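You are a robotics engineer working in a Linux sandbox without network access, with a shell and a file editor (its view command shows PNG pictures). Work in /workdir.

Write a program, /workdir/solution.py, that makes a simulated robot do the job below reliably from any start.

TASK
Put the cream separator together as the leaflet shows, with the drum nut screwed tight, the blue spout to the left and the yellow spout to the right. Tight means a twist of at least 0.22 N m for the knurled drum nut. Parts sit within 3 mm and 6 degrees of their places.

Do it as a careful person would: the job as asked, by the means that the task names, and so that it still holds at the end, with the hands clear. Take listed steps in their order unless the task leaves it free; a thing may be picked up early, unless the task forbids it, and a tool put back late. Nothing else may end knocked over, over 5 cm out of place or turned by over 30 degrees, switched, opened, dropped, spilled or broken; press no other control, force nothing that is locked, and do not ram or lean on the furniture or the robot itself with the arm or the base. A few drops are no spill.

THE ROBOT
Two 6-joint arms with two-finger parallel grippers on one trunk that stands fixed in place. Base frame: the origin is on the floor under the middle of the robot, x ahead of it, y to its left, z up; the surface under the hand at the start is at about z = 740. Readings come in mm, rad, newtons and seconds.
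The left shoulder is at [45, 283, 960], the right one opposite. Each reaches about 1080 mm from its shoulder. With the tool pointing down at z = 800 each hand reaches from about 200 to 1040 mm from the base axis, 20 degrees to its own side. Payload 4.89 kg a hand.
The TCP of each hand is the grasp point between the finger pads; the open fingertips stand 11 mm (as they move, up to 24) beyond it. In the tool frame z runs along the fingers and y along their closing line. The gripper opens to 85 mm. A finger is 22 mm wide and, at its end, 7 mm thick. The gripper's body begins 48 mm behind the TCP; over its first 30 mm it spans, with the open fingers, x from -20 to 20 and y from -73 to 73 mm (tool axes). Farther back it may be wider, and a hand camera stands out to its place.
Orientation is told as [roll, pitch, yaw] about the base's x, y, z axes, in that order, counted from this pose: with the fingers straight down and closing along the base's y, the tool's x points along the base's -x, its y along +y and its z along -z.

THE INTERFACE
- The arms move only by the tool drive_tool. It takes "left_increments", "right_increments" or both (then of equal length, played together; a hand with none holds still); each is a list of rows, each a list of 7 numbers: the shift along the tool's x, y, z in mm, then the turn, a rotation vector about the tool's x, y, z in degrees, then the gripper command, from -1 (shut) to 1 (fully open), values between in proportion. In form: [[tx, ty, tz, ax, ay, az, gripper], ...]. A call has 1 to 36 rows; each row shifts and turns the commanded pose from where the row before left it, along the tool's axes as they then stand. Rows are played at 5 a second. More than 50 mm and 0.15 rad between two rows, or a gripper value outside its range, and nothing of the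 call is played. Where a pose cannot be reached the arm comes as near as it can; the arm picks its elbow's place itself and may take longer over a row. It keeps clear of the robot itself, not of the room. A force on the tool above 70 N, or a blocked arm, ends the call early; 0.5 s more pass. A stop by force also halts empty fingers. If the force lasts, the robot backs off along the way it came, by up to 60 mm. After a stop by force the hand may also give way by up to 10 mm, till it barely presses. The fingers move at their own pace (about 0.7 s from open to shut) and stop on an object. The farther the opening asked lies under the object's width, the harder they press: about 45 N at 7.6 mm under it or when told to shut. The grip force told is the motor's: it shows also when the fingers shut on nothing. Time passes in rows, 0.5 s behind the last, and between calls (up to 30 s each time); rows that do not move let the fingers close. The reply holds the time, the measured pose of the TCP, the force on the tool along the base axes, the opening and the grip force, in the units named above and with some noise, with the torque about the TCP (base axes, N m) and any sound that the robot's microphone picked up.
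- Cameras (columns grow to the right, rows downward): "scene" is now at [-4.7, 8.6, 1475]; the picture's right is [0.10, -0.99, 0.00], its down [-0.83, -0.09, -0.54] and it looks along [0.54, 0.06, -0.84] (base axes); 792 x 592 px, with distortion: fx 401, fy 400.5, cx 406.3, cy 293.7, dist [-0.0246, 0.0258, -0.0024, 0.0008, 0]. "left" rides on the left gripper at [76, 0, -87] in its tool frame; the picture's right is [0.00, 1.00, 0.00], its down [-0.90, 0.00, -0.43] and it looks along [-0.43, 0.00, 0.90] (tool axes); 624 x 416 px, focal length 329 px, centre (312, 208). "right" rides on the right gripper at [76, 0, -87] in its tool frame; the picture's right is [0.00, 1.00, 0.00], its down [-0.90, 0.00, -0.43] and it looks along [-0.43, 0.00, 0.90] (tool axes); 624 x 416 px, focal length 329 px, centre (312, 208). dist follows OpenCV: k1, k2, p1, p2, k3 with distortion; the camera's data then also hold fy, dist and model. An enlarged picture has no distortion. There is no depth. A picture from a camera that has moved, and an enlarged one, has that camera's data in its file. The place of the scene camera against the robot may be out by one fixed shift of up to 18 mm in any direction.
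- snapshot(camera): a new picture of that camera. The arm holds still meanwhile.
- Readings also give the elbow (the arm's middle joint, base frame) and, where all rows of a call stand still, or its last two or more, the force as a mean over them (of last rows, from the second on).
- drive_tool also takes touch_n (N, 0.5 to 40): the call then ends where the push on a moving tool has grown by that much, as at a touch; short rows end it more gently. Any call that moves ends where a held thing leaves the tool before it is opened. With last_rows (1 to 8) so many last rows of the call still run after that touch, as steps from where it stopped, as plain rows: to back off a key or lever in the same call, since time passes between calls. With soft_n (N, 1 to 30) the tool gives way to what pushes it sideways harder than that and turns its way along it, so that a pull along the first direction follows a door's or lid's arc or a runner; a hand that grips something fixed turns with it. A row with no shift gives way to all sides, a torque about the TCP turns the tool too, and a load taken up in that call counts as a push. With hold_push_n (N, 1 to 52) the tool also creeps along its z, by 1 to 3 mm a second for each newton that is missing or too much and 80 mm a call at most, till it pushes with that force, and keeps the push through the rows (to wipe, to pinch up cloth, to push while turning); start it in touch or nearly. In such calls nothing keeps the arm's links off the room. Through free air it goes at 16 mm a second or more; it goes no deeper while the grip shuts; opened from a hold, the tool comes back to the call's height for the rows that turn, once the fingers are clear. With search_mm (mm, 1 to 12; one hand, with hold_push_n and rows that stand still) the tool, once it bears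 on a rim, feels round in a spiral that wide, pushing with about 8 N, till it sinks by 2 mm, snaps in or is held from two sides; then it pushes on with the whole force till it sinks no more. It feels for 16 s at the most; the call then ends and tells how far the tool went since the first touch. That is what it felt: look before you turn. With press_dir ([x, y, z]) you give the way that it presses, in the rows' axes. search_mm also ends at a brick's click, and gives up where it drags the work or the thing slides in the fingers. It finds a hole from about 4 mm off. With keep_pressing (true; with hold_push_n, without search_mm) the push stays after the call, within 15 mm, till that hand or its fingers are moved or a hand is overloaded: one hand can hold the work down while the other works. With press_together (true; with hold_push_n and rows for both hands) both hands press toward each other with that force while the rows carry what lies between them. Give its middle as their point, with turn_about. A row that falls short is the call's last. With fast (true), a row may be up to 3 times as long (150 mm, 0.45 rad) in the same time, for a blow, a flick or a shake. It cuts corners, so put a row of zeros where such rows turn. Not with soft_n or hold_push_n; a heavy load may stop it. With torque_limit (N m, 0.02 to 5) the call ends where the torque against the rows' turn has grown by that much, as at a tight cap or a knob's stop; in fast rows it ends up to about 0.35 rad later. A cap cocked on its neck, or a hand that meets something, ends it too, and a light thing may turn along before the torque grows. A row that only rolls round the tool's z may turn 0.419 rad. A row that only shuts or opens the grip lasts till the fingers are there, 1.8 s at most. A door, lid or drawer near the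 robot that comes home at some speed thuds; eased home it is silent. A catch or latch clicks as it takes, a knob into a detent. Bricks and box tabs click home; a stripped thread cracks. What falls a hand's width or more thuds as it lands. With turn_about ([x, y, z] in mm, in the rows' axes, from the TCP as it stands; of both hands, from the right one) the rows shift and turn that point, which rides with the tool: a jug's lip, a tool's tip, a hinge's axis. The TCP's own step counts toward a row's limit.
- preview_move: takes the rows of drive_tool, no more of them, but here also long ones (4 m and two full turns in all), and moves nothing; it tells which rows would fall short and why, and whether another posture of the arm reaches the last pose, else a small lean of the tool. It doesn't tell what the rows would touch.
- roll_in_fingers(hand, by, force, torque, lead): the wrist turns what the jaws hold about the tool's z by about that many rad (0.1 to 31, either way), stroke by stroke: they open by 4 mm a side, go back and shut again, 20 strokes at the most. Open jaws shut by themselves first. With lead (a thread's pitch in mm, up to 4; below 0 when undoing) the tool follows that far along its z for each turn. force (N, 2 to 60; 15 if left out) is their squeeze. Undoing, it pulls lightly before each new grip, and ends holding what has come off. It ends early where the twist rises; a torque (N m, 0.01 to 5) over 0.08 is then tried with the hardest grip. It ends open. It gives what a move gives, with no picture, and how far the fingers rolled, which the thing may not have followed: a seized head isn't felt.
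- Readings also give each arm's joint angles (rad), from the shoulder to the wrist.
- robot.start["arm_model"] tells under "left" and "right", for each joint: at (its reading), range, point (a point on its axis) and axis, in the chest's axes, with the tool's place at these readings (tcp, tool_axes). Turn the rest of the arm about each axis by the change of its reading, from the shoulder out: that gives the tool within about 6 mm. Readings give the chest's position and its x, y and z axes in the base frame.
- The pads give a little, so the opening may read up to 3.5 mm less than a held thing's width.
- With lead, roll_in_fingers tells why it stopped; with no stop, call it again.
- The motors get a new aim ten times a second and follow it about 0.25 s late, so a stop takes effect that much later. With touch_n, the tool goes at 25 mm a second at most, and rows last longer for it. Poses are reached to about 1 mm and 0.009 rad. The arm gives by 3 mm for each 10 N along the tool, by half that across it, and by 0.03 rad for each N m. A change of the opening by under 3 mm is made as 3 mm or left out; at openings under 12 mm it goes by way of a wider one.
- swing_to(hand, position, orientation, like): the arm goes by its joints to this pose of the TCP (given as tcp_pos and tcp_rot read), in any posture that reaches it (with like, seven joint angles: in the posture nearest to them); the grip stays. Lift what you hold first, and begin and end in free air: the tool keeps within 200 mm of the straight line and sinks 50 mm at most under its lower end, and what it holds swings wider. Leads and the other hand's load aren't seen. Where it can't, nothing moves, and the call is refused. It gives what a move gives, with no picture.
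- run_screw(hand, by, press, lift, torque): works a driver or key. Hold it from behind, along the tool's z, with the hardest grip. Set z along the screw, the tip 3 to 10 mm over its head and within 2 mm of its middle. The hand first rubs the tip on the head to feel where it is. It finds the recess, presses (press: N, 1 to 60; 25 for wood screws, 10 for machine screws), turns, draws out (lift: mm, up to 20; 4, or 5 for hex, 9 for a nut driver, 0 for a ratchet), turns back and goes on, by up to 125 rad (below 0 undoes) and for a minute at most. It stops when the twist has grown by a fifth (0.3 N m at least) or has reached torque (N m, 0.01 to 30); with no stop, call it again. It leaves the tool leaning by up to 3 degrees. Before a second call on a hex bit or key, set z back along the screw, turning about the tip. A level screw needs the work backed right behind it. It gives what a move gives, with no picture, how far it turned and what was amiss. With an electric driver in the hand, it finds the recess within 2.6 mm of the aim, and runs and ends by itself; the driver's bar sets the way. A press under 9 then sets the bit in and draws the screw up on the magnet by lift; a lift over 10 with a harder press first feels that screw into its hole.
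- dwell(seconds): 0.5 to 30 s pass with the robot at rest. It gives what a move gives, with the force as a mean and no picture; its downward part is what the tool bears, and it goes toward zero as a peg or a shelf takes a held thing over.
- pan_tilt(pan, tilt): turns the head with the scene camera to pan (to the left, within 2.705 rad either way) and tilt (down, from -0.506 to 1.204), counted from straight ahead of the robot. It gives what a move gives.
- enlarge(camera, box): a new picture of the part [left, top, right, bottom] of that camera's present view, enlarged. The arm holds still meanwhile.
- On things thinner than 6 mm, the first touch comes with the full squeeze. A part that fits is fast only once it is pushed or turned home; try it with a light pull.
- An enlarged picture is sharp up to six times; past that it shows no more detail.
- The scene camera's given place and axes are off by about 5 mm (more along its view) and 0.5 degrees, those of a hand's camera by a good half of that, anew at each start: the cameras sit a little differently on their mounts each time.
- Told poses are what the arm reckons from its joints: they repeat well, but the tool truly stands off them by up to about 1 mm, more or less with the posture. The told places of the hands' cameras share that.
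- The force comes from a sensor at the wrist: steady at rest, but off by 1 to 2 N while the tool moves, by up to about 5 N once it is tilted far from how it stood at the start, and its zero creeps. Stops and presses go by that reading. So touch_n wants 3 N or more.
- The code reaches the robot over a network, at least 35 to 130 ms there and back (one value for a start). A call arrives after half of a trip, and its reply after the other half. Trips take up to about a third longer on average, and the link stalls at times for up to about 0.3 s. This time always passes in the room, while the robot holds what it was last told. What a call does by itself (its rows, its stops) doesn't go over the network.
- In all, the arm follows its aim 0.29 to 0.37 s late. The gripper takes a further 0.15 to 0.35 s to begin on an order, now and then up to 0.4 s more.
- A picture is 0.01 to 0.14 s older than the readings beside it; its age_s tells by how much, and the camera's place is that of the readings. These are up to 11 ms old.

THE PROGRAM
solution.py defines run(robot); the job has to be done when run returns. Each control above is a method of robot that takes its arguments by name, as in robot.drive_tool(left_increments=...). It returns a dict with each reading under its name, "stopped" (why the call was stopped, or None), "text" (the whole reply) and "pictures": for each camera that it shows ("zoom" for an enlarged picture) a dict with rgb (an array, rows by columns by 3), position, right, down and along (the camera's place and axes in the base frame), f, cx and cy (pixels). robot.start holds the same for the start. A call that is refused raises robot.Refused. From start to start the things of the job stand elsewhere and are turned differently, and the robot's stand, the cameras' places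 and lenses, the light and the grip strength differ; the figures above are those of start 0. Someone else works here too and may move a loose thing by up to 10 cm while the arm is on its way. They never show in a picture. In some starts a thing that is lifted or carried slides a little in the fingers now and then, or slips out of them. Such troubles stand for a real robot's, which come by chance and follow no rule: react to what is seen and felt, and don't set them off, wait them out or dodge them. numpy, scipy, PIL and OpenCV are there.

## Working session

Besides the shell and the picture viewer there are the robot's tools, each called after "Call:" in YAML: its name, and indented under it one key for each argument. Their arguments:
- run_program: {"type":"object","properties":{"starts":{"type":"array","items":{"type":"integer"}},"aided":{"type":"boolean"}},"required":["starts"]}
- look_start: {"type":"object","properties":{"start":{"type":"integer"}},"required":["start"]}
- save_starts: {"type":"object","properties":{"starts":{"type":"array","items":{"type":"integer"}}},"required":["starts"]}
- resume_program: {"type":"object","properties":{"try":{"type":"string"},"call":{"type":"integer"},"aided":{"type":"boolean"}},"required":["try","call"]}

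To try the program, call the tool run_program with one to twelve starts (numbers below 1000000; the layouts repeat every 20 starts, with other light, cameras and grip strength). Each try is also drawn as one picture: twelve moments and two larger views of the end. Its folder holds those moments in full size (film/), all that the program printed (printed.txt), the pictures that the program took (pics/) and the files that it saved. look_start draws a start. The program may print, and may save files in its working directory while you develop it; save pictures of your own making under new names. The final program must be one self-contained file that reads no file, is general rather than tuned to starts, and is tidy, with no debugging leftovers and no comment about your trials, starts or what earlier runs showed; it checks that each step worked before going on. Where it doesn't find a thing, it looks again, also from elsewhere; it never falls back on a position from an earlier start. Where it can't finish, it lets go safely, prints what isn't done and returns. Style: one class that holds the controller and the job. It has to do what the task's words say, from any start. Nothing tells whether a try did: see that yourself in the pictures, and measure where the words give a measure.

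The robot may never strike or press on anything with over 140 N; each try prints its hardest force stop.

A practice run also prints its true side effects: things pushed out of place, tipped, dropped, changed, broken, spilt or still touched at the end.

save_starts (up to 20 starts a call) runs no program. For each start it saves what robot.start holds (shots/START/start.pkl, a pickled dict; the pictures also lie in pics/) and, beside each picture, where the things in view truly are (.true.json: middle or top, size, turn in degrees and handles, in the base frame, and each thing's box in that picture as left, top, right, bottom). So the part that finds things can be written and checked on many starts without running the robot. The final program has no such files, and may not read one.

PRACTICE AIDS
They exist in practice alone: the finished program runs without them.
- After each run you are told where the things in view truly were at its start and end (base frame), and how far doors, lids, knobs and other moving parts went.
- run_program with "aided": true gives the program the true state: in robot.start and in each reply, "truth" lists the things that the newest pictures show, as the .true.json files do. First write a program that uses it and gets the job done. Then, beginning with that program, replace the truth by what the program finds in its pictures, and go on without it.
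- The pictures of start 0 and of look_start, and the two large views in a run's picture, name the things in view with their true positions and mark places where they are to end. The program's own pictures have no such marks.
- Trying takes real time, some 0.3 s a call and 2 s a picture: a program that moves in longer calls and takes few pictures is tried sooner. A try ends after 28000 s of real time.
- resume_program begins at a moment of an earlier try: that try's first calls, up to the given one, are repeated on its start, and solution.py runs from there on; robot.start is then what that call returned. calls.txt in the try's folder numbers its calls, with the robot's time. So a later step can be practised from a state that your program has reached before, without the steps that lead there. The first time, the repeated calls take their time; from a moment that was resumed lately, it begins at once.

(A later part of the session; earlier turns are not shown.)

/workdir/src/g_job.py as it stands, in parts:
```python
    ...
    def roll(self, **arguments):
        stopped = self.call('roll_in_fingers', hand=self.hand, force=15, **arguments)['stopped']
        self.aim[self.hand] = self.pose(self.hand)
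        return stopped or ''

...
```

```bash
cd /workdir; cat src/f_plan.py; cat src/a_head.py
```

```text
    # ------------------------------------------------------------------ planning

    def seats(self, name):
        """The poses in which a part may end up in the separator."""
        support = next(thing for thing in self.stack if thing.name == SEATS[name].on)
        pos = np.r_[self.axis[self.hand] + 0.6 * support.off, TABLE + SEATS[name].height]
        if name == 'disc':
            pos[2] += DISC_PITCH * sum(thing.name == name for thing in self.stack)
        facing = self.heading(self.stack[0].rot)
        headings = {'base': [facing, facing + 180], 'blue spout': [facing / 2 + 135],
                    'yellow spout': [facing / 2 - 45]}.get(name, range(0, 360, 15))
        return [Record(name=name, pos=pos, rot=self.turn('z', heading)) for heading in headings]

    def off_axis(self, thing):
        return np.linalg.norm((thing.pos - self.stack[0].pos)[:2])

    def astray(self, thing):
        """Whether a part sits about upright on the separator."""
        return self.off_axis(thing) < 15 and self.lean(thing.rot) < 25

    def usual_holds(self, name):
        """The grips in which a part is seated. A hold is the part's pose in the tool frame."""
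        grip, holds = GRIPS[name], []
        for tilt, side in product(grip.tilts, (1, -1) if grip.wall else (0,)):
            rot = self.tool(0, tilt)
            corner = -11 * np.sign(tilt) * rot[:, 0] * (1 if grip.wall else UP)
            pos = [0, side * grip.wall, grip.height] + corner - self.tip(grip.width) * rot[:, 2]
            holds.append(Record(name=name, pos=-pos @ rot, rot=rot.T, tilt=tilt, side=side,
                                width=grip.width, opening=grip.opening, release=grip.release,
                                entry=(self.size(name)[1] - grip.height + 9) * rot[2],
                                usual=True, cost=abs(tilt) / 6))
        return holds

    @cache
    def other_holds(self, name):
        """Grips from all sides, wherever the fingers fit round the part."""
        holds = []
        for (wall, height, width), tilt, off, depth, side in product(
                GRIPS[name].others, range(-180, 180, 15), (0, -7, 7), (11, 5), (1, -1)):
            rot, opening = self.tool(0, tilt), min(width + 16, 85)
            pos = [0, side * wall, height] - rot @ [off, 0, self.tip(width) - depth]
            hold = Record(name=name, pos=-pos @ rot, rot=rot.T, tilt=tilt, width=width,
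                          side=side * np.sign(wall), opening=opening, release=opening,
                          entry=np.array([0, 0, -45.0]), usual=False,
                          cost=2 + abs(off) / 7 + (11 - depth) / 6)
            hands = [self.hand_balls(round(gap)) - [0, 0, back, 0] for gap, back in
                     ((width + 5, 0), (opening, 0), (opening, 15), (opening, 30), (opening, 45))]
            gaps = ((self.distance(hold, balls[:, :3]) - balls[:, 3]).min() for balls in hands)
            if (wall or side > 0) and all(gap > 0.5 for gap in gaps):
                holds.append(hold)
        return holds

    def landing(self, hold):
        """The least lean at which a hold can leave its part on the table, and the tool's tilt."""
        for lean, sense in product(GRIPS[hold.name].leans, (1, -1)):
            tilt = self.wrap(hold.tilt - lean * sense * (np.sign(hold.tilt) or 1))
            if -80 <= tilt <= 50:
                part = self.carried(hold, (TABLE * UP, self.tool(0, tilt)))
                body = self.part_balls(hold.name)
                sink = self.over_table(self.placed(body[body[:, 3] == 0], part.pos, part.rot))
                balls = np.vstack([self.placed(self.hand_balls(round(gap)), (TABLE - sink) * UP,
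                                               self.tool(0, tilt))
                                   for gap in (hold.width, hold.opening)])
                if self.over_table(balls) > 0.3 and self.over_table(balls[balls[:, 3] > 12]) > 7:
                    return lean, tilt
        return None

    @staticmethod
    def holding_at(held, thing):
        """The tool's pose that brings a held part to a pose."""
        rot = thing.rot @ held.rot.T
        return thing.pos - rot @ held.pos, rot

    def ways(self, thing, holds):
        """All ways to take a part in these holds, the plainest first."""
        axis, ways = thing.rot[:, 2], []
        frame = (self.turn('z', np.degrees(np.arctan2(axis[1], axis[0])))
                 @ self.turn('y', self.lean(thing.rot)))
        away = np.r_[(thing.pos - self.stack[0].pos)[:2], 0]
        away /= max(np.linalg.norm(away), 1)
        for spin in range(0, 360, 15):
            turned = frame @ self.turn('z', spin)
            for hold in holds:
                rot = turned @ hold.rot.T
                lean, wall = self.lean(rot @ TOOL_DOWN), hold.side * rot[:, 1]
                on_tube = 'spout' in thing.name and wall @ thing.rot[:, 0] > 0.88
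                if lean > 65 or abs(self.yaw(rot)) > 136 or on_tube:
                    continue
                cost = hold.cost + abs(self.yaw(rot)) / 60 + (lean / 25) ** 2 + 6 * abs(rot[2, 1])
                if thing.name == 'seal' and self.astray(thing):
                    # A seal that lies askew on the base's step is pinched on its high side.
                    cost -= 200 * wall[2]
                ways += [Record(hold=hold, rot=rot, out=away * out, cost=cost + out / 15, room={})
                         for out in ((0, 25, 55) if hold.usual else (0,))]
        return sorted(ways, key=lambda way: way.cost)

    def approach(self, thing, way):
        """The tool's poses from the close look down to the grasp."""
        axis = way.rot @ way.hold.rot[:, 2]
        rot = Rotation.from_rotvec(np.cross(axis, thing.rot[:, 2])).as_matrix() @ way.rot
        pos = thing.pos - rot @ way.hold.pos
        over = pos + rot @ way.hold.entry
        hover = over + way.out + 12 * UP - (65 if way.hold.usual else 35) * rot[:, 2]
        return [(hover, rot), (over + way.out, rot), (over, rot), (pos, rot)]

    @staticmethod
    def escape(grasp, way, rise):
        pos, rot = grasp
        return [(pos + step, rot) for step in (8 * UP, 8 * UP + way.out, rise * UP + way.out)]

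    def room(self, hand, thing, way):
        """The least gap to anything else while a part is taken in this way."""
        hold, poses = way.hold, self.approach(thing, way)
        others = [other for other in self.loose if other is not thing]
        others += [] if hold.usual and self.astray(thing) else self.stack
        board = self.bottom(thing) < TABLE + 3
        gap = self.clearance(hand, poses[-1:], hold.width, others, board)
        if gap > 0:
            down = self.path(poses[0], poses, 20)
            gap = min(gap, self.clearance(hand, down, hold.opening, others, board))
        if gap > 0:
            up = poses[-1:] + self.path(poses[-1], self.escape(poses[-1], way, 150), 12)
            lifted = self.gaps(self.sweep(hand, up, hold.width, self.in_tool(thing, poses[-1])),
                               others, board)
            # A part that lies against another one may stay that close to it.
            gap = gap if lifted.min() > lifted[0] - 2 else min(gap, lifted.min() + 3)
        return gap

    def onto_seat(self, hand, held, hold, yaw):
        """The handiest pose of the tool that seats a held part, or None."""
        poses = [self.holding_at(held, seat) for seat in self.seats(held.name)]
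        others = [thing for thing in self.loose if not self.astray(thing)]
        others += [] if hold.usual else self.stack
        for pose in sorted(poses, key=lambda pose: abs(self.yaw(pose[1]) - yaw / 2)):
            if abs(self.yaw(pose[1])) < 140 and self.clearance(hand, [pose], 50, others) > 5:
                return pose
        return None

    def onto_table(self, hand, held, hold, yaw):
        """A pose of the tool that leaves a held part on a free spot of the table, or None."""
        front, _, right, left = self.edges_of_table
        spots = np.array([(x, y, TABLE + 10, 0) for x in np.arange(front + 110, 660, 20)
                          for y in np.arange(right + 150, left - 150, 20)])
        others = self.stack + self.loose
        free = self.gaps(spots[:, None], others) - max(self.size(held.name))
        merit = (np.minimum(free, 55) - 0.04 * abs(spots[:, 1] - 260 * SIDE[hand])
                 - 0.08 * abs(spots[:, 0] - 470))
        yaws = sorted(range(-135, 136, 15), key=lambda option: abs(option - yaw))
        for spot, option in product(spots[np.argsort(-merit)[:45:3], :3], yaws):
            rot = self.tool(option, self.landing(hold)[1])
            part = self.carried(held, (spot, rot))
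            pos = 2 * spot - self.middle(part)
            pos[2] = spot[2] + TABLE - self.bottom(part)
            poses = [(pos, rot), (pos + rot @ hold.entry, rot), (pos + 60 * UP, rot)]
            loaded = self.sweep(hand, poses[::2], hold.width, held)
            if (self.clearance(hand, poses, hold.opening, others) > 6
                    and self.gaps(loaded, others).min() > 8):
                return pos, rot
        return None

    def plan(self, thing, holds, onto):
        """Chooses a way to take a part so that it gets onto its target, and frees a hand for it."""
        divide = 40 - 90 * SIDE.get(self.hand, 0)
        hands = sorted(SIDE, key=lambda hand: SIDE[hand] * (divide - thing.pos[1]))
        ways, tries = self.ways(thing, holds), 0
        for margin, hand, way in product((14, 7, 2), hands, ways):
            if hand not in way.room:
                way.room[hand] = self.room(hand, thing, way)
            if way.room[hand] < margin:
                continue
            way.room[hand], tries = -1, tries + 1
            poses = self.approach(thing, way)
            release = onto(hand, self.in_tool(thing, poses[-1]), way.hold, self.yaw(way.rot))
            if release is not None:
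                self.use(hand)
                high = [(pos + 130 * UP, rot) for pos, rot in (poses[-1], release)]
                if self.reachable(hand, high[:1] + poses + high + [release]):
                    return way
            if tries > 80:
                break
        return None

    def plan_seating(self, thing):
        """A way to take a part straight to its seat, or None."""
        holds = self.usual_holds(thing.name) if self.lean(thing.rot) < 25 else []
        if thing.name == 'stopper':
            holds += [hold for hold in self.other_holds('stopper') if abs(hold.tilt) <= 60]
        return self.plan(thing, holds, self.onto_seat)

    def plan_shift(self, thing):
        """A way to move a part to a free spot that leaves it more upright, or None."""
        holds = []
        for hold in self.usual_holds(thing.name) + self.other_holds(thing.name):
            landing = self.landing(hold)
            if landing and landing[0] < max(self.lean(thing.rot) - 25, 1):
                extra = min(landing[0], 70) / 8 + (landing[1] / 40) ** 2
                holds.append(Record(**{**vars(hold), 'cost': hold.cost + extra}))
        return self.plan(thing, holds, self.onto_table)

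"""Assembles a cream separator with two arms, guided by the hand cameras and by touch.

Every part is a body of revolution. Its pose is the middle of its foot (pos) and a rotation (rot)
whose z is the part's axis and whose x points along its tube, notches or lugs. Lengths are in mm,
angles in degrees.
"""
from collections import Counter
from functools import cache
from itertools import product
from types import SimpleNamespace as Record

import cv2
import numpy as np
from scipy.ndimage import (distance_transform_edt, gaussian_filter, gaussian_filter1d, label,
                           maximum_filter)
from scipy.optimize import least_squares
from scipy.spatial.transform import Rotation

TABLE = 740.0
UP = np.array([0.0, 0.0, 1.0])
LEVEL = np.eye(3)
TOOL_DOWN = np.diag([-1.0, 1.0, -1.0])
CAMERA_PLACE = np.array([76.0, 0.0, -86.5])
CAMERA_AXES = np.array([[0, 1, 0], [-0.9026, 0, -0.4305], [-0.4305, 0, 0.9026]]).T
PICTURE = np.array([624, 416])
SHOULDER = np.array([60.0, 420.0, 960.0])
UPPER_ARM = 425
FOREARM = 392
WALL_GAP = 95
SIDE = {'left': 1, 'right': -1}
NEAR = (2, 2, 1, 0, 0, 0)
SURVEY_SHIFTS = (0, 60, -50)
# Where a hand's camera looks at the motor from: distance, yaw, tilt and offset to the side.
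STANDS = [(200, -80, 5, 0), (260, 0, -25, -60), (200, 80, 5, 0), (200, 0, 15, 45),
          (200, -45, -10, 0), (200, 45, -10, 0), (300, 0, 0, 60)]

# Colours against the table's, as logarithms (brightness, red over green, blue over green),
# and how far each may stray.
COLOURS = {
    'cloth': ((0.0, 0.0, 0.0), (0.4, 0.07, 0.09)),
    'white': ((0.6, 0.07, 0.12), (0.22, 0.12, 0.15)),
    'dark': ((-0.8, 0.05, 0.12), (0.35, 0.15, 0.2)),
    'steel': ((0.1, 0.08, 0.05), (0.6, 0.16, 0.25)),
    'blue': ((-0.55, -0.45, 0.55), (0.4, 0.2, 0.2)),
    'yellow': ((-0.2, 0.3, -1.1), (0.45, 0.15, 0.4)),
    'brass': ((0.2, 0.25, -0.6), (0.5, 0.2, 0.5)),
    'orange': ((0.1, 0.65, -0.5), (0.4, 0.2, 0.3)),
    'red': ((0.0, 0.8, -0.05), (0.4, 0.2, 0.2)),
    'green': ((-0.6, -0.6, -0.2), (0.4, 0.17, 0.17)),
}

# body: the outline of the half section as (radius, height). rings: its edges that a picture shows.
# tints: rings of known colour. bar: (radius, height, half width) along the tube, lugs or notches.
# rests: the heights over the table at which it may lie. plain: how well its rings match in a good
# picture. The most distinct parts come first.
PARTS = {
    'motor': Record(
        body=[(0, 0), (77, 0), (77, 22), (63.7, 72), (63.7, 104), (61.3, 104), (61.3, 66),
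              (48.7, 66), (48.7, 74), (0, 74)],
        rings=[(63.5, 104), (61.3, 104), (48.5, 74)], tints=[(30, 74, 'dark')],
        bar=[(43, 80, 3.3), (44.5, 80, 3.3), (46, 80, 3.3)], rests=[0], plain=0.85),
    'bowl': Record(
        body=[(0, 0), (25, 0), (25, 7), (65, 22), (85, 50), (91, 82), (87.5, 82), (82, 50),
              (63, 25), (25, 10), (10.7, 10), (10.7, 26.5), (8.6, 26.5), (8.6, 3), (0, 3)],
        rings=[(91.1, 82), (87.6, 82), (10.8, 26.5), (8.5, 26.5)], tints=[(63, 25, 'steel')],
        bar=[], rests=[0], plain=0.85),
    'blue spout': Record(
        body=[(0, 0), (61, 0), (63.7, 6), (63.7, 52), (61.4, 52), (61.4, 30), (45, 35),
              (26.7, 74), (24.1, 74), (24.1, 5), (0, 5)],
        rings=[(63.5, 52), (61.4, 52), (26.8, 74), (24.2, 74)], tints=[(36, 54, 'blue')],
        bar=[(85, 35.5, 8.6), (100, 33, 7.9), (113, 31, 7.3)], rests=[0], plain=0.85),
    'yellow spout': Record(
        body=[(0, 0), (61, 0), (63.7, 6), (63.7, 32), (61.4, 32), (61.4, 10), (45, 15),
              (26.7, 46), (24.1, 46), (24.1, 5), (0, 5)],
        rings=[(63.5, 32), (61.4, 32), (26.8, 46), (24.2, 46)], tints=[(36, 31, 'yellow')],
        bar=[(85, 16.5, 8.6), (100, 14, 7.9), (113, 12, 7.3)], rests=[0], plain=0.85),
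    'chamber': Record(
        body=[(58.5, 0), (60.5, 0), (60.5, 6), (64, 6), (64, 8.5), (28.7, 30.7), (28.7, 62),
              (26.7, 62), (26.7, 33), (0, 33), (0, 28), (27, 28), (58.5, 8)],
        rings=[(63.9, 7.5), (28.7, 62), (26.6, 62)], tints=[(46, 19.5, 'white')],
        bar=[], rests=[0], plain=0.85),
    'base': Record(
        body=[(0, 0), (46.8, 0), (46.8, 8), (32, 8), (32, 11), (15, 11), (15, 29.5), (11.8, 29.5),
              (11.8, 105), (10.3, 105.5), (10.3, 117.5), (9.2, 119), (0, 119)],
        rings=[(46.8, 8), (31.9, 11), (9.3, 119), (6.9, 119)], tints=[(40, 8, 'steel')],
        bar=[(43, 8, 4.2), (44.3, 8, 4.2), (45.6, 8, 4.2)], rests=[0], plain=0.75),
    'hood': Record(
        body=[(37, 0), (38.7, 0), (38.7, 51), (17, 80), (17, 91), (15.8, 92), (12.3, 92),
              (12.3, 80), (37, 50)],
        rings=[(15.9, 92), (12.3, 92), (38.6, 51), (38.7, 0.5)], tints=[(28, 66, 'steel')],
        bar=[], rests=[0], plain=0.65),
    'seal': Record(
        body=[(33.7, 0), (37.7, 0), (38.5, 1), (38.5, 5), (37.7, 6), (33.7, 6), (32.8, 5),
              (32.8, 1)],
        rings=[(38.5, 5), (32.8, 5), (38.5, 1), (32.8, 1), (37.7, 6), (33.7, 6)],
        tints=[(35.7, 6, 'red')], bar=[], rests=[16, 0], plain=0.75),
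    'float': Record(
        body=[(0, 0), (20, 0), (22, 2), (22, 12.4), (19.8, 14), (6.5, 14), (6.5, 23), (5.6, 24),
              (0, 24)],
        rings=[(21.8, 12), (21.8, 2), (19.8, 14), (5.5, 24)], tints=[(15, 14, 'orange')],
        bar=[], rests=[0], plain=0.85),
    'parting disc': Record(
        body=[(30, 0), (31, 0), (15.4, 21), (15.4, 30), (12.3, 30), (12.3, 21)],
        rings=[(15.4, 30), (12.3, 30), (30.8, 0.3)], tints=[(23, 11, 'green')],
        bar=[], rests=[0], plain=0.85),
    'disc': Record(
        body=[(28, 0), (29.3, 0), (15.4, 19), (15.4, 27), (12.3, 27), (12.3, 19)],
        rings=[(15.4, 27), (12.3, 27), (28.9, 0.3)], tints=[(22, 10.5, 'steel')],
        bar=[], rests=[0], plain=0.85),
    'nut': Record(
        body=[(11.4, 0), (18.5, 0), (18.5, 13), (17.9, 14), (11.4, 14)],
        rings=[(17.9, 14), (11.4, 14), (18.5, 0.7), (11.4, 0)], tints=[(15, 14, 'brass')],
        bar=[], rests=[0], plain=0.85),
    'stopper': Record(
        body=[(0, 1), (5.5, 1), (7, 3), (7, 17), (10, 17), (10, 19.5), (4.9, 23.5), (4.9, 80),
              (9, 80), (10.8, 82), (10.8, 97.5), (9, 99.5), (0, 99.5)],
        rings=[(10.8, 97.5), (10.8, 82), (10, 19.5), (7, 3)],
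        tints=[(6, 100, 'dark'), (8, 22.5, 'dark')], bar=[], rests=[6], plain=0.55),
}

# The usual grip. height: of the fingertips over the part's foot. wall: the radius of the wall that
# is pinched, or 0 for a grip across the axis. tilts: of the tool. width, opening, release: the
# fingers' gap on the part, before and after.
# For a part that is hemmed in or has fallen over: other grips as (wall, height, width), and leans
# at which it may be left on the table: first those from which it rights itself, then its side.
GRIPS = {
    'base': Record(height=84, wall=0, tilts=[0], width=24, opening=46, release=42,
                   others=[(0, 45, 24), (0, 70, 24)], leans=[0, 15, 30]),
    'seal': Record(height=0.6, wall=35.6, tilts=[-50], width=5.5, opening=17, release=13,
                   others=[(35.6, 4, 5.5)], leans=[0, 15, 30, 45]),
    'disc': Record(height=20.5, wall=0, tilts=[0], width=30.5, opening=48, release=42,
                   others=[(0, 23.5, 30.5), (0, 0.5, 58)], leans=[0, 15, 30, 45, 117]),
    'parting disc': Record(height=22.5, wall=0, tilts=[0], width=30.5, opening=48, release=42,
                           others=[(0, 26, 30.5), (0, 0.5, 61.5)], leans=[0, 15, 30, 45, 117]),
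    'hood': Record(height=82.5, wall=0, tilts=[0], width=34, opening=52, release=46,
                   others=[(0, 87, 34), (0, 40, 77)], leans=[0, 15, 25, 90]),
    'nut': Record(height=2, wall=0, tilts=[0], width=37.4, opening=54, release=54,
                  others=[(0, 7, 37.4)], leans=[0, 15, 30, 45, 90]),
    'blue spout': Record(height=41, wall=62.5, tilts=[0], width=4, opening=17, release=14,
                         others=[(62.5, 46, 4), (62.5, 10, 4)], leans=[0, 15, 30, 45]),
    'yellow spout': Record(height=21, wall=62.5, tilts=[0], width=4, opening=17, release=14,
                           others=[(62.5, 26, 4), (60, 2, 4)], leans=[0, 15, 30, 45, 60]),
    'chamber': Record(height=42, wall=0, tilts=[0, -15, 15], width=57.5, opening=74, release=70,
                      others=[(0, 50, 57.5)], leans=[0, 15, 30, 45, 123]),
    'float': Record(height=16, wall=0, tilts=[0, -12, 12], width=12.8, opening=28, release=17,
                    others=[(0, 20, 12.8), (0, 7, 44)], leans=[0, 15, 30, 45]),
    'bowl': Record(height=14, wall=0, tilts=[0], width=21, opening=38, release=34,
                   others=[(0, 21, 21), (88.5, 74, 4)], leans=[0, 15]),
    'stopper': Record(height=80, wall=0, tilts=[0], width=22, opening=42, release=38,
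                      others=[(0, 90, 22), (0, 62, 9.8)], leans=[0]),
}

# In the finished separator. height: of the part's foot over the table. on: the part that centres
# it. shows: the least evidence in a picture that it is there. lean: the most when it is seated.
SEATS = {
    'base': Record(height=74, on='motor', shows=0.6, lean=1.5),
    'seal': Record(height=82, on='base', shows=0.28, lean=1.6),
    'disc': Record(height=86.5, on='base', shows=0.5, lean=3.0),
    'parting disc': Record(height=135, on='base', shows=0.14, lean=3.0),
    'hood': Record(height=88, on='base', shows=0.75, lean=2.0),
    'nut': Record(height=180, on='base', shows=0.5, lean=3.5),
    'blue spout': Record(height=98, on='motor', shows=0.35, lean=1.1),
    'yellow spout': Record(height=144, on='motor', shows=0.4, lean=1.1),
    'chamber': Record(height=170, on='motor', shows=0.35, lean=1.8),
    'float': Record(height=201, on='chamber', shows=0.24, lean=3.5),
    'bowl': Record(height=224, on='motor', shows=0.6, lean=1.8),
    'stopper': Record(height=233, on='bowl', shows=0.8, lean=3.5),
}
DISC_PITCH = 8.0
NUT_TRAVEL = 6.0
NUT_TORQUE = 0.35
ORDER = ['base', 'seal'] + ['disc'] * 6 + ['parting disc', 'hood', 'nut', 'blue spout',
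                                           'yellow spout', 'chamber', 'float', 'bowl', 'stopper']


class SeparatorJob:
```

```bash
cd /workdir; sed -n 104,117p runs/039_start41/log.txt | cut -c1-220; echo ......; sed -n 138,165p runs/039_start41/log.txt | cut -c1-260
```

```text
[366s c206]   gauge m1.15 d_in_tool [ 0.1 -0.2  0.2] [-0. -0. -0.] | true-est [-0.6  1.1  0.2] yaw-91.0 tilt0 v058_gauge_hood
[374s c208]   feel touch at [471.3  99.1 934. ] vs goal [-0.2 -0.2  6.6] F[0.2, -0.4, 0.7] w33.8
[375s c209]   grip [right, 46] -> 46.00  
[378s c212]   inspect [hood, 0.00] -> <hood [470.9  99.2 827.8] h0.0 l0.1 m1.02> | true-est [-1.   0.9  0.2] yaw-91.0 tilt0 v059_inspect_hood 
[378s c212] ===== install nut
[378s c212]   plan_seating [<nut [342.8  49.2 754. ] h0.0 l180.0 m1.17>] -> None right 
[378s c213]   plan_shift [<nut [342.8  49.2 754. ] h0.0 l180.0 m1.17>] -> <way yaw-90 lean45 hold t135 w37.4 [-2.1  0.  13. ] out0> right 
[385s c215]   locate  -> <nut [341.4  50.6 754.3] h0.0 l179.7 m0.53>  v060_locate_nut 
[390s c217]   feel free at [341.4  43.3 764.4] vs goal [ 0.   0.5 -0.5] F[-1.5, 0.5, -0.6] w53.2
[390s c218]   gauge m0.64 d_in_tool [-3.  -0.1 -0.1] [-0.  0. -0.]  v061_gauge_nut
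[392s c219]   grip [right, 0] -> 37.60  
[400s c222]   feel touch at [ 476.3 -238.   763.9] vs goal [ 1.3 -0.2  4.2] F[1.6, -0.5, 2.5] w37.6
[402s c223]   grip [right, 53.40] -> 53.60  
[405s c224]   set_down  -> None  
......
[467s c253] ===== recover 
[491s c270]   locate  -> <stopper [280.3 251.6 745.4] h0.0 l0.0 m1.28>  v075_locate_stopper 
[491s c270]   verify [<stopper [280.7 251.4 746. ] h0.0 l0.0 m0.87>] -> None  
[491s c270]   take_stock  -> None nut(475,-254)0.00 blue(419,440)1.34 yell(305,-276)1.31 cham(501,293)1.29 bowl(726,328)1.18 floa(389,221)1.09 stop(281,251)0.87 leaflet [ 664. -373.   63.] table [ 205.  925. -545.  750.] cpu9.5
[494s c272]   inspect [hood, -0.00] -> <hood [470.8 100.  828.1] h0.0 l0.1 m1.08> | true-est [-0.8 -0.1 -0.1] yaw-91.0 tilt0 v076_inspect_hood 
[494s c272] ===== install nut
[494s c272]   plan_seating [<nut [ 475.1 -254.5  754. ] h-0.9 l180.0>] -> None left 
[498s c274]   plan_shift [<nut [ 475.1 -254.5  754. ] h-0.9 l180.0>] -> <way yaw44 lean45 hold t135 w37.4 [-2.1  0.  13. ] out0> right 
[503s c276]   locate  -> None  v077_locate_nut 
[507s c279]   search [<nut [ 475.1 -254.5  754. ] h-0.9 l180.0>] -> None  
[507s c280]   plan_seating [<nut [ 476.6 -254.6  740. ] h0.0 l0.0 m1.10>] -> <way yaw-0 lean0 hold t0 w37.4 usual out0> right 
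[511s c282]   locate  -> <nut [ 475.3 -254.3  740. ] h0.0 l0.0 m0.95>  v079_locate_nut 
[515s c284]   feel free at [ 475.  -254.5  765.1] vs goal [-0.3 -0.2  0.1] F[-0.6, 0.1, 1.0] w54.0
[515s c285]   gauge m0.95 d_in_tool [ 0.2 -0.2  0.4] [0. 0. 0.]  v080_gauge_nut
[518s c286]   grip [right, 0] -> 36.90  
[524s c289]   gauge m0.83 d_in_tool [ 0.2 -0.1  0.3] [ 0. -0.  0.]  v081_gauge_nut
[528s c291]   feel touch at [470.7  99.4 944.7] vs goal [-0.1  0.   6.3] F[-0.5, 0.1, 1.3] w36.9
[537s c294]   feel touch at [ 474.3 -254.5  764.9] vs goal [-0.5  0.3  5.4] F[-1.0, 0.0, 0.3] w36.9
[538s c295]   grip [right, 54] -> 54.00  
[541s c296]   set_down  -> None  
[541s c296] install RAISED RuntimeError('the nut is upside down')
[541s c296] ===== recover 
[566s c313]   locate  -> <stopper [280.4 251.7 745.3] h0.0 l0.0 m1.28>  v090_locate_stopper 
[566s c313]   verify [<stopper [280.1 251.2 746. ] h0.0 l0.0 m0.91>] -> None  
[566s c313]   take_stock  -> None nut(474,-255)0.00 blue(420,441)1.34 cham(501,293)1.30 yell(304,-276)1.30 bowl(726,329)1.15 floa(390,220)1.13 stop(280,251)0.91 leaflet [ 664. -373.   63.] table [ 205.  925. -545.  750.] cpu9.5
[569s c315]   inspect [hood, 0.05] -> <hood [470.9  99.6 827.8] h0.0 l0.1 m1.10> | true-est [-0.9  0.3  0.2] yaw-91.0 tilt0 v091_inspect_hood 
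[569s c315] ===== install nut
[569s c315]   plan_seating [<nut [ 474.4 -254.6  754. ] h0.6 l180.0>] -> None left 
```

```bash
cd /workdir; for s in 42 45; do echo == $s; awk '/plan_seating \[<nut/{f=1} f{print; n++} n>52{exit}' runs/039_start$s/log.txt | cut -c1-230; done
```

```text
== 42
[401s c224]   plan_seating [<nut [401.7  78.8 754. ] h0.0 l180.0 m1.28>] -> None right 
[401s c225]   plan_shift [<nut [401.7  78.8 754. ] h0.0 l180.0 m1.28>] -> <way yaw-90 lean45 hold t135 w37.4 [-2.1  0.  13. ] out0> right 
[408s c227]   locate  -> None  v064_locate_nut 
[413s c230]   search [<nut [401.7  78.8 754. ] h0.0 l180.0 m1.28>] -> None  
[413s c231]   plan_seating [<nut [403.4  79.2 740. ] h0.0 l0.0 m1.13>] -> <way yaw-30 lean0 hold t0 w37.4 usual out0> right 
[417s c233]   locate  -> <nut [402.1  80.4 740. ] h0.0 l0.0 m0.99>  v066_locate_nut 
[422s c235]   feel free at [402.   80.  765.1] vs goal [-0.1 -0.4  0.2] F[0.0, 0.2, 0.0] w54.4
[422s c236]   gauge m0.99 d_in_tool [ 0.1 -0.1  0.4] [-0. -0. -0.]  v067_gauge_nut
[424s c237]   grip [right, 0] -> 37.60  
[429s c240]   gauge m0.99 d_in_tool [ 0.  -0.1  0.5] [ 0. -0.  0.]  v068_gauge_nut
[432s c242]   feel touch at [556.4  87.4 950.9] vs goal [-0.2 -0.4 12.3] F[-0.5, 0.5, 0.5] w37.6
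[474s c243]    roll 9.006 5 [556.7  87.9 948.7]
[517s c244]    roll 9.006 5 [555.7  88.2 946.2]
[532s c245]    STOP the twist at the wrist rose to the torque asked for
[532s c245]    roll 0.663 2 [555.7  88.4 945.7]
[534s c246]   grip [right, 54] -> 53.20  
[537s c249]   inspect [nut, 34.32] -> <nut [556.1  88.  919.5] h-0.0 l0.2 m0.86>  v069_inspect_nut 
[537s c249] ===== install nut
[537s c250]   plan_seating [<nut [556.1  88.  920. ] h-0.0 l0.2 m0.86>] -> <way yaw2 lean0 hold t0 w37.4 usual out0> right 
[540s c252]   locate  -> <nut [556.2  87.9 919.8] h-0.0 l0.3 m0.87>  v070_locate_nut 
[544s c254]   feel free at [555.9  87.6 944.5] vs goal [-0.2 -0.3 -0.3] F[-0.2, 0.2, 0.2] w54.0
[544s c255]   gauge m0.88 d_in_tool [0.1 0.1 0.7] [ 0. -0. -0.]  v071_gauge_nut
[546s c256]   grip [right, 0] -> 37.90  
[610s c257]    roll -12.584 6 [555.7  87.9 948.8]
[619s c262]   gauge m0.83 d_in_tool [-0.2 -0.1  9.5] [ 0.4 -0.   0. ]  v072_gauge_nut
[622s c264]   feel touch at [556.1  87.7 965.5] vs goal [-0.1  0.1 18.3] F[-0.6, 0.3, -4.1] w36.8
[624s c266]   gauge m0.84 d_in_tool [-0.  0. -0.] [-0.  0. -0.]  v073_gauge_nut
[627s c268]   feel touch at [556.5  87.9 965.5] vs goal [ 0.3  0.3 18.3] F[-0.8, 0.3, -4.5] w36.8
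[628s c270]   gauge m0.83 d_in_tool [-0.  0. -0.] [-0. -0. -0.]  v074_gauge_nut
[632s c272]   feel touch at [556.1  87.5 965.7] vs goal [-0.1 -0.1 18.5] F[-0.5, 0.4, -5.0] w36.8
[633s c273] install RAISED RuntimeError('the nut does not go onto its seat')
[633s c273] ===== recover nut
[636s c274]    STOP stopped in row 9 (right hand): the force on the tool passed its limit at 74 N (the readings are from after the stop); the commanded pose is now the me
[636s c274] set_down RAISED RuntimeError('stopped in row 9 (right hand): the force on the tool passed its limit at 74 N (the readings are from after the stop); the commanded pose is now the measured one')
[636s c275]   feel touch at [532.7 -17.6 948.6] vs goal [ -0.2   0.4 208.6] F[-0.9, 0.1, -3.9] w36.8
[638s c276]   grip [right, 54] -> 54.00  
[666s c294]   locate  -> <stopper [304.8 212.1 745.5] h0.0 l0.0 m1.37>  v083_locate_stopper 
[666s c294]   verify [<stopper [305.  212.5 746. ] h0.0 l0.0 m0.89>] -> None  
[670s c296]   inspect [nut, -0.05] -> None  v084_inspect_nut NOTSEATED 
[674s c298]   inspect [nut, 69.95] -> None  v085_inspect_nut NOTSEATED 
[680s c300]   inspect [nut, -70.05] -> None  v086_inspect_nut NOTSEATED 
[698s c310]   recognise [nut, <views>, [ 517.  -159.   749.8]] -> <nut [ 507.9 -169.8  762.2] h72.8 l77.9 m0.71>  v089_examine_nut cpu9.4
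[698s c310]   examine [nut, [ 517.  -159.   749.8]] -> True  cpu10.2
[698s c310]   take_stock  -> None blue(332,382)1.33 yell(321,-218)1.31 floa(397,156)1.25 cham(539,304)1.24 bowl(521,529)1.23 stop(305,213)0.89 nut(508,-170)0.71 leaflet [ 680. -393.   48.] table [ 205.  920. -550.  745.] cpu25.8
[711s c312]   inspect [hood, 45.00] -> None  v090_inspect_hood NOTSEATED 
[715s c314]   inspect [hood, 115.00] -> None  v091_inspect_hood NOTSEATED 
[722s c316]   inspect [hood, -25.00] -> None  v092_inspect_hood NOTSEATED 
[748s c333]   locate  -> <stopper [304.7 212.3 745.7] h0.0 l0.0 m1.34>  v101_locate_stopper 
[748s c333]   verify [<stopper [305.1 212.5 746. ] h0.0 l0.0 m0.99>] -> None  
[751s c335]   inspect [hood, -0.00] -> None  v102_inspect_hood NOTSEATED 
[755s c337]   inspect [hood, 70.00] -> None  v103_inspect_hood NOTSEATED 
[761s c339]   inspect [hood, -70.00] -> None  v104_inspect_hood NOTSEATED 
[779s c349]   recognise [hood, <views>, [537.  -79.  767.1]] -> None  v107_examine_hood cpu16.3
== 45
[380s c210]   plan_seating [<nut [356.8 101.7 754. ] h0.0 l180.0 m1.22>] -> None right 
[380s c211]   plan_shift [<nut [356.8 101.7 754. ] h0.0 l180.0 m1.22>] -> <way yaw-60 lean45 hold t135 w37.4 [-2.1  0.  13. ] out0> right 
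[386s c213]   locate  -> None  v060_locate_nut 
[391s c216]   search [<nut [356.8 101.7 754. ] h0.0 l180.0 m1.22>] -> None  
[391s c217]   plan_seating [<nut [358.9 103.9 740. ] h0.0 l0.0 m1.09>] -> <way yaw-0 lean0 hold t0 w37.4 usual out0> right 
[394s c219]   locate  -> <nut [358.4 103.6 739.9] h0.0 l0.0 m0.98>  v062_locate_nut 
[398s c221]   feel free at [358.5 104.1 765.1] vs goal [0.1 0.5 0.2] F[0.6, 0.0, 0.6] w54.0
[398s c222]   gauge m0.90 d_in_tool [-0.3  0.1  0.4] [ 0.  0. -0.]  v063_gauge_nut
[401s c223]   grip [right, 0] -> 37.60  
[406s c226]   gauge m0.80 d_in_tool [-0.3  0.2  0.4] [-0.  0. -0.]  v064_gauge_nut
[410s c228]   feel touch at [519.8 150.3 950.8] vs goal [-0.3  0.  12.2] F[0.4, 0.3, 1.2] w37.6
[452s c229]    roll 9.006 5 [519.9 150.5 948.2]
[496s c230]    roll 9.006 5 [519.8 150.2 946.2]
[511s c231]    STOP the twist at the wrist rose to the torque asked for
[511s c231]    roll 0.663 2 [519.3 150.  946.1]
[513s c232]   grip [right, 54] -> 53.60  
[516s c235]   inspect [nut, 45.00] -> <nut [520.2 150.6 919.7] h0.0 l0.1 m0.78>  v065_inspect_nut 
[516s c235] ===== install nut
[522s c237]   plan_seating [<nut [520.2 150.6 920. ] h0.0 l0.1 m0.78>] -> <way yaw2 lean0 hold t0 w37.4 usual out0> left 
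[525s c239]   locate  -> <nut [520.2 150.3 919.8] h-0.0 l0.3 m0.78>  v066_locate_nut 
[529s c241]   feel free at [520.  150.  944.3] vs goal [-0.1 -0.2 -0.5] F[0.2, 1.0, 0.4] w54.0
[529s c242]   gauge m0.75 d_in_tool [-0.3 -0.1  1. ] [0. 0. 0.]  v067_gauge_nut
[532s c243]   grip [left, 0] -> 37.60  
[597s c244]    roll -11.711 6 [519.6 149.9 948.7]
[606s c248]   gauge m0.71 d_in_tool [-0.7  0.   7.7] [ 0.1 -0.1  0. ]  v068_gauge_nut
[609s c250]   feel touch at [520.  148.6 963.6] vs goal [ 0.4 -0.8 18.4] F[0.5, 0.3, -4.9] w36.8
[610s c252]   gauge m0.74 d_in_tool [ 0. -0. -0.] [-0.  0. -0.]  v069_gauge_nut
[614s c254]   feel touch at [520.2 149.4 963.9] vs goal [ 0.6 -0.  18.8] F[0.3, 0.4, -5.1] w36.8
[615s c256]   gauge m0.74 d_in_tool [ 0.  -0.  -0.1] [-0. -0. -0.]  v070_gauge_nut
[619s c258]   feel touch at [519.4 149.3 963.8] vs goal [-0.2 -0.2 18.7] F[0.4, 0.3, -5.0] w36.8
[620s c259] install RAISED RuntimeError('the nut does not go onto its seat')
[620s c259] ===== recover nut
[622s c260]    STOP stopped in row 9 (left hand): the force on the tool passed its limit at 77 N (the readings are from after the stop); the commanded pose is now the mea
[622s c260] set_down RAISED RuntimeError('stopped in row 9 (left hand): the force on the tool passed its limit at 77 N (the readings are from after the stop); the commanded pose is now the measured one')
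[624s c261]   grip [left, 54] -> 54.00  
[654s c279]   locate  -> <stopper [338.2 306.3 745.8] h0.0 l0.0 m1.24>  v079_locate_stopper 
[654s c279]   verify [<stopper [338.7 307.6 746. ] h0.0 l0.0 m0.86>] -> None  
[657s c281]   inspect [nut, -0.07] -> None  v080_inspect_nut NOTSEATED 
[662s c283]   inspect [nut, 69.93] -> None  v081_inspect_nut NOTSEATED 
[668s c285]   inspect [nut, -70.07] -> None  v082_inspect_nut NOTSEATED 
[686s c295]   recognise [nut, <views>, [ 480.  -116.   749.8]] -> None  v085_examine_nut cpu11.1
[686s c295]   examine [nut, [ 480.  -116.   749.8]] -> False  cpu11.8
[710s c304]   recognise [nut, <views>, [508.  -44.  749.8]] -> None  v088_examine_nut cpu9.8
[710s c304]   examine [nut, [508.  -44.  749.8]] -> False  cpu10.5
[734s c313]   recognise [nut, <views>, [ 372.  -316.   749.8]] -> <nut [ 362.5 -287.5  758.2] h-23.6 l80.7 m0.55>  v091_examine_nut cpu9.5
[734s c313]   examine [nut, [ 372.  -316.   749.8]] -> True  cpu10.1
[734s c313]   take_stock  -> None blue(369,485)1.32 yell(376,-185)1.29 cham(533,370)1.26 floa(690,215)1.22 bowl(626,567)1.15 stop(339,308)0.86 nut(362,-287)0.55 leaflet [ 742. -393.   63.] table [ 260.  970. -495.  790.] cpu48.5
[748s c315]   inspect [hood, 45.00] -> None  v092_inspect_hood NOTSEATED 
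[752s c317]   inspect [hood, 115.00] -> None  v093_inspect_hood NOTSEATED 
[758s c319]   inspect [hood, -25.00] -> None  v094_inspect_hood NOTSEATED 
[784s c336]   locate  -> <stopper [338.2 306.3 745.9] h0.0 l0.0 m1.31>  v103_locate_stopper 
[784s c336]   verify [<stopper [339.  306.8 746. ] h0.0 l0.0 m0.86>] -> None  
[788s c338]   inspect [hood, -0.09] -> None  v104_inspect_hood NOTSEATED 
```

```bash
cd /workdir
cat src/e_look.py
```

```text
    # ------------------------------------------------------------------ looking

    def look(self, hand, target=None, radius=0.0):
        """A hand's view, enlarged round a point if one is given."""
        pos, rot = self.pose(hand)
        if target is None:
            picture = self.call('snapshot', camera=hand)['pictures'][hand]
        else:
            local = ((target - pos) @ rot - CAMERA_PLACE) @ CAMERA_AXES
            scale = self.robot.start['pictures'][hand]['f'] / local[2]
            half = int(np.clip(radius * scale / 2, 18, PICTURE[1] / 4)) * np.array([3, 2])
            middle = np.clip(np.round(PICTURE / 2 + local[:2] * scale), half, PICTURE - half)
            box = np.r_[middle - half, middle + half].astype(int).tolist()
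            picture = self.call('enlarge', camera=hand, box=box)['pictures']['zoom']
        return self.make_view(hand, picture, pos, self.state[hand + '_width'])

    def look_at(self, thing, margin):
        radius, height = self.size(thing.name)
        if 'spout' in thing.name:
            radius = PARTS[thing.name].bar[-1][0]
        return self.look(self.hand, self.middle(thing), max(radius, 0.45 * height) * 1.1 + margin)

    def visit(self, target, distance, yaw=0.0, tilt=0.0, aside=0.0):
        """Aims the working hand's camera at a point, from farther if need be. Tells if it could."""
        hand, rot = self.hand, self.tool(yaw, tilt)
        self.use(hand)
        for extra in (0, 40, 80, 130):
            pose = target - rot @ (CAMERA_PLACE + CAMERA_AXES @ [aside, 0, distance + extra]), rot
            if (self.clearance(hand, [pose], 85, self.stack + self.loose) > 10
                    and self.reachable(hand, [pose])):
                self.travel(hand, *pose, 85)
                return True
        return False

    def top(self):
        """The height of the separator as far as it is built."""
        return max((t.pos[2] + self.size(t.name)[1] for t in self.stack), default=TABLE)

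    def to_fit(self):
        return ORDER[max(len(self.stack) - 1, 0):]

    def missing(self):
        """The names of the parts that are neither fitted nor found."""
        return list((Counter(self.to_fit()) - Counter(t.name for t in self.loose)).elements())

    def overhead(self):
        """A height at which a hand clears everything, also a part that sits astray."""
        return max(1070, self.top() + self.size(self.to_fit()[0])[1] + 60)

    def survey(self, shift):
        """Views of the whole table, taken by both hands from above."""
        height = self.overhead()
        self.move({hand: [(np.r_[pos[:2], height], rot)] for hand, (pos, rot) in self.aim.items()})
        self.opening = {hand: 85.0 for hand in SIDE}
        views = []
        for x, y in ((430, 210), (690, 210), (690, -50), (430, -50)):
            self.move({hand: [(np.array([x - abs(shift) / 2, y + shift + 270 * side, height]),
                               self.tool(0, -20))] for hand, side in SIDE.items()})
            views += [self.look(hand) for hand in SIDE]
        return views

    def calibrate_hand(self, hand):
        """Calibrates a hand's camera on the motor. Gives the views and the motor's place."""
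        self.use(hand)
        motor, views = self.stack[0], []
        rim = motor.pos + self.size('motor')[1] * UP
        for stand in STANDS:
            if len(views) < 4 and self.visit(rim, *stand):
                views.append(self.look(hand, rim, 85))
        if len(views) < 3 or not self.visit(rim, 140):
            raise RuntimeError(f'the {hand} hand does not reach the motor')
        views.append(self.look(hand, rim, 85))
        self.offsets[hand], place, misfit = self.calibrate(views, motor.pos)
        if misfit > 0.3:
            raise RuntimeError('the pictures of the motor disagree')
        self.axis[hand] = self.fit('motor', views[-1:], place, LEVEL, NEAR).pos[:2]
        return views, place

    def find_motor(self, shift):
        """Finds the table, the leaflet and the motor, and calibrates. Gives the survey's views."""
        self.offsets = {hand: np.zeros(6) for hand in SIDE}
        self.loose = []
        views = self.survey(shift)
        for hand in SIDE:
            self.cloth[hand] = self.table_colour([view for view in views if view.hand == hand])
        self.stack = self.identify(views, ['motor'], [])
        if not self.stack:
            raise RuntimeError('the motor was not found')
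        self.edges_of_table = self.trace_table(views)
        self.leaflet = self.trace_leaflet(views)
        (left, place), (right, other) = [self.calibrate_hand(hand) for hand in SIDE]
        motor = self.stack[0]
        motor.pos, motor.off = (place + other) / 2, np.zeros(2)
        turns = [rot for rot in (self.aligned(motor, v) for v in left + right) if rot is not None]
        if not turns or np.linalg.norm(place - other) > 4:
            raise RuntimeError('the motor could not be measured')
        for view in views:
            self.mount(view, self.offsets[view.hand])
        motor.rot = min(turns, key=lambda rot: sum(self.between(rot, turn, 180) for turn in turns))
        motor.rot = self.label_side(motor, views + left + right)
        return views

    def measure_motor(self, facing):
        """Looks anew where the empty motor stands; facing is about where it should face."""
        hand, motor = self.hand, self.stack[0]
        for distance, reach in ((340, 125), (140, 12)):
            rim = motor.pos + self.size('motor')[1] * UP
            self.visit(rim, distance)
            view = self.look(hand, rim, 75 + reach)
            places = self.candidates('motor', view, motor.pos, LEVEL, reach, distance / 300)
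            motor.pos = places[0][1]
        seen = self.fit('motor', [view], motor.pos, LEVEL, NEAR)
        rot = self.aligned(seen, view)
        if rot is None or seen.match < 0.4:
            raise RuntimeError('the motor is lost')
        moved = seen.pos[:2] - self.axis[hand]
        self.axis = {side: axis + moved for side, axis in self.axis.items()}
        motor.pos = np.r_[self.axis[hand], TABLE]
        motor.rot = self.turn('z', facing + self.wrap(self.heading(rot) - facing, 180))

    def take_stock(self, views=None):
        """Finds all parts that are still to be fitted, looking again for any that it misses."""
        self.loose = [thing for thing in self.loose if not self.standing(thing)]
        for shift in SURVEY_SHIFTS:
            views = views or self.survey(shift)
            self.leaflet = self.trace_leaflet(views)
            found = self.identify(views, self.missing(), self.stack + self.loose)
            self.loose += found
            for thing in found:
                if thing.match < 1:
                    self.verify(thing)
            self.board = self.board or [thing.pos[:2] for thing in self.loose
                                        if thing.name in ('seal', 'stopper')]
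            if self.to_fit()[0] in self.missing():
                self.confirm(self.to_fit()[0])
            for name in self.missing():
                spots = [*self.suspects(name, views)]
                spots += [np.r_[self.stack[0].pos[:2], self.top() - down] for down in (0, 75)]
                any(self.examine(name, spot + 0.7 * min(self.size(name)) * UP) for spot in spots)
            if self.leaflet and not self.missing():
                break
            views = None

    def verify(self, thing):
        """Takes a closer look at a doubtful find, and forgets it if it is not what it seemed."""
        self.hand = self.hand_for(thing.pos)
        if self.visit(self.middle(thing), 190) and not self.locate(thing):
            self.forget(thing)
            self.mistaken.append(thing)

    @staticmethod
    def hand_for(point):
        return 'left' if point[1] > 40 else 'right'

    def examine(self, name, point):
        """Looks from several sides for a part that lies anyhow near a point; notes it if found."""
        self.hand = self.hand_for(point)
        views = []
        for yaw, tilt in ((0, -20), (-70, 5), (70, 5), (0, 5), (-120, 0), (120, 0), (0, 25)):
            if len(views) < 3 and self.visit(point, 230, yaw, tilt):
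                views.append(self.look(self.hand, point, 0.6 * max(self.size(name)) + 55))
        seen = self.recognise(name, views, point) if len(views) > 1 else None
        self.loose += [seen] if seen else []
        return seen is not None

    def standing(self, thing):
        """Whether a part stands upright in one of its usual ways."""
        rests = PARTS[thing.name].rests
        return self.lean(thing.rot) < 3 and any(abs(thing.pos[2] - TABLE - r) < 2 for r in rests)

    def locate(self, thing):
        """A loose part's pose from a close picture, or None if it isn't there."""
        name, view = thing.name, self.look_at(thing, 15)
        if self.standing(thing):
            fits = []
            for rest in PARTS[name].rests:
                pos = np.r_[thing.pos[:2], TABLE + rest]
                pos = self.candidates(name, view, pos, LEVEL, 16, 0.5)[0][1]
                fits.append(self.fit(name, [view], pos, self.turn('z', self.heading(thing.rot)),
                                     (2, 2, 0.5, 0, 0, 0)))
            seen = max(fits, key=lambda fit: fit.match)
        else:
            seen = self.fit(name, [view], thing.pos, thing.rot, (2.5, 2.5, 0.7, 1.2, 1.2, 1.2),
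                            (self.middle(thing), LEVEL), self.lean(thing.rot) > 25)
        if seen.match < 0.45:
            return None
        if PARTS[name].bar and self.lean(seen.rot) < 25:
            rot = self.aligned(seen, view)
            if rot is not None and (name == 'base' or self.between(rot, thing.rot) < 8):
                seen.rot = rot
        return seen

    def between(self, rot, other, period=360):
        return abs(self.wrap(self.heading(rot) - self.heading(other), period))

    def forget(self, thing):
        self.loose = [other for other in self.loose if other is not thing]

    def search(self, thing):
        """Looks for a part that is not as it seemed: nearby, closely, then all over the table."""
        self.forget(thing)
        self.visit(thing.pos * [1, 1, 0] + TABLE * UP, self.overhead() - 650, 0, -15)
        found = self.identify([self.look(self.hand)], [thing.name], self.stack + self.loose)
        if found and 8 < np.linalg.norm(found[0].pos - thing.pos) < 150:
            self.loose += found
        elif not self.examine(thing.name, self.middle(thing)):
            self.mistaken.append(thing)
            self.take_stock()
```

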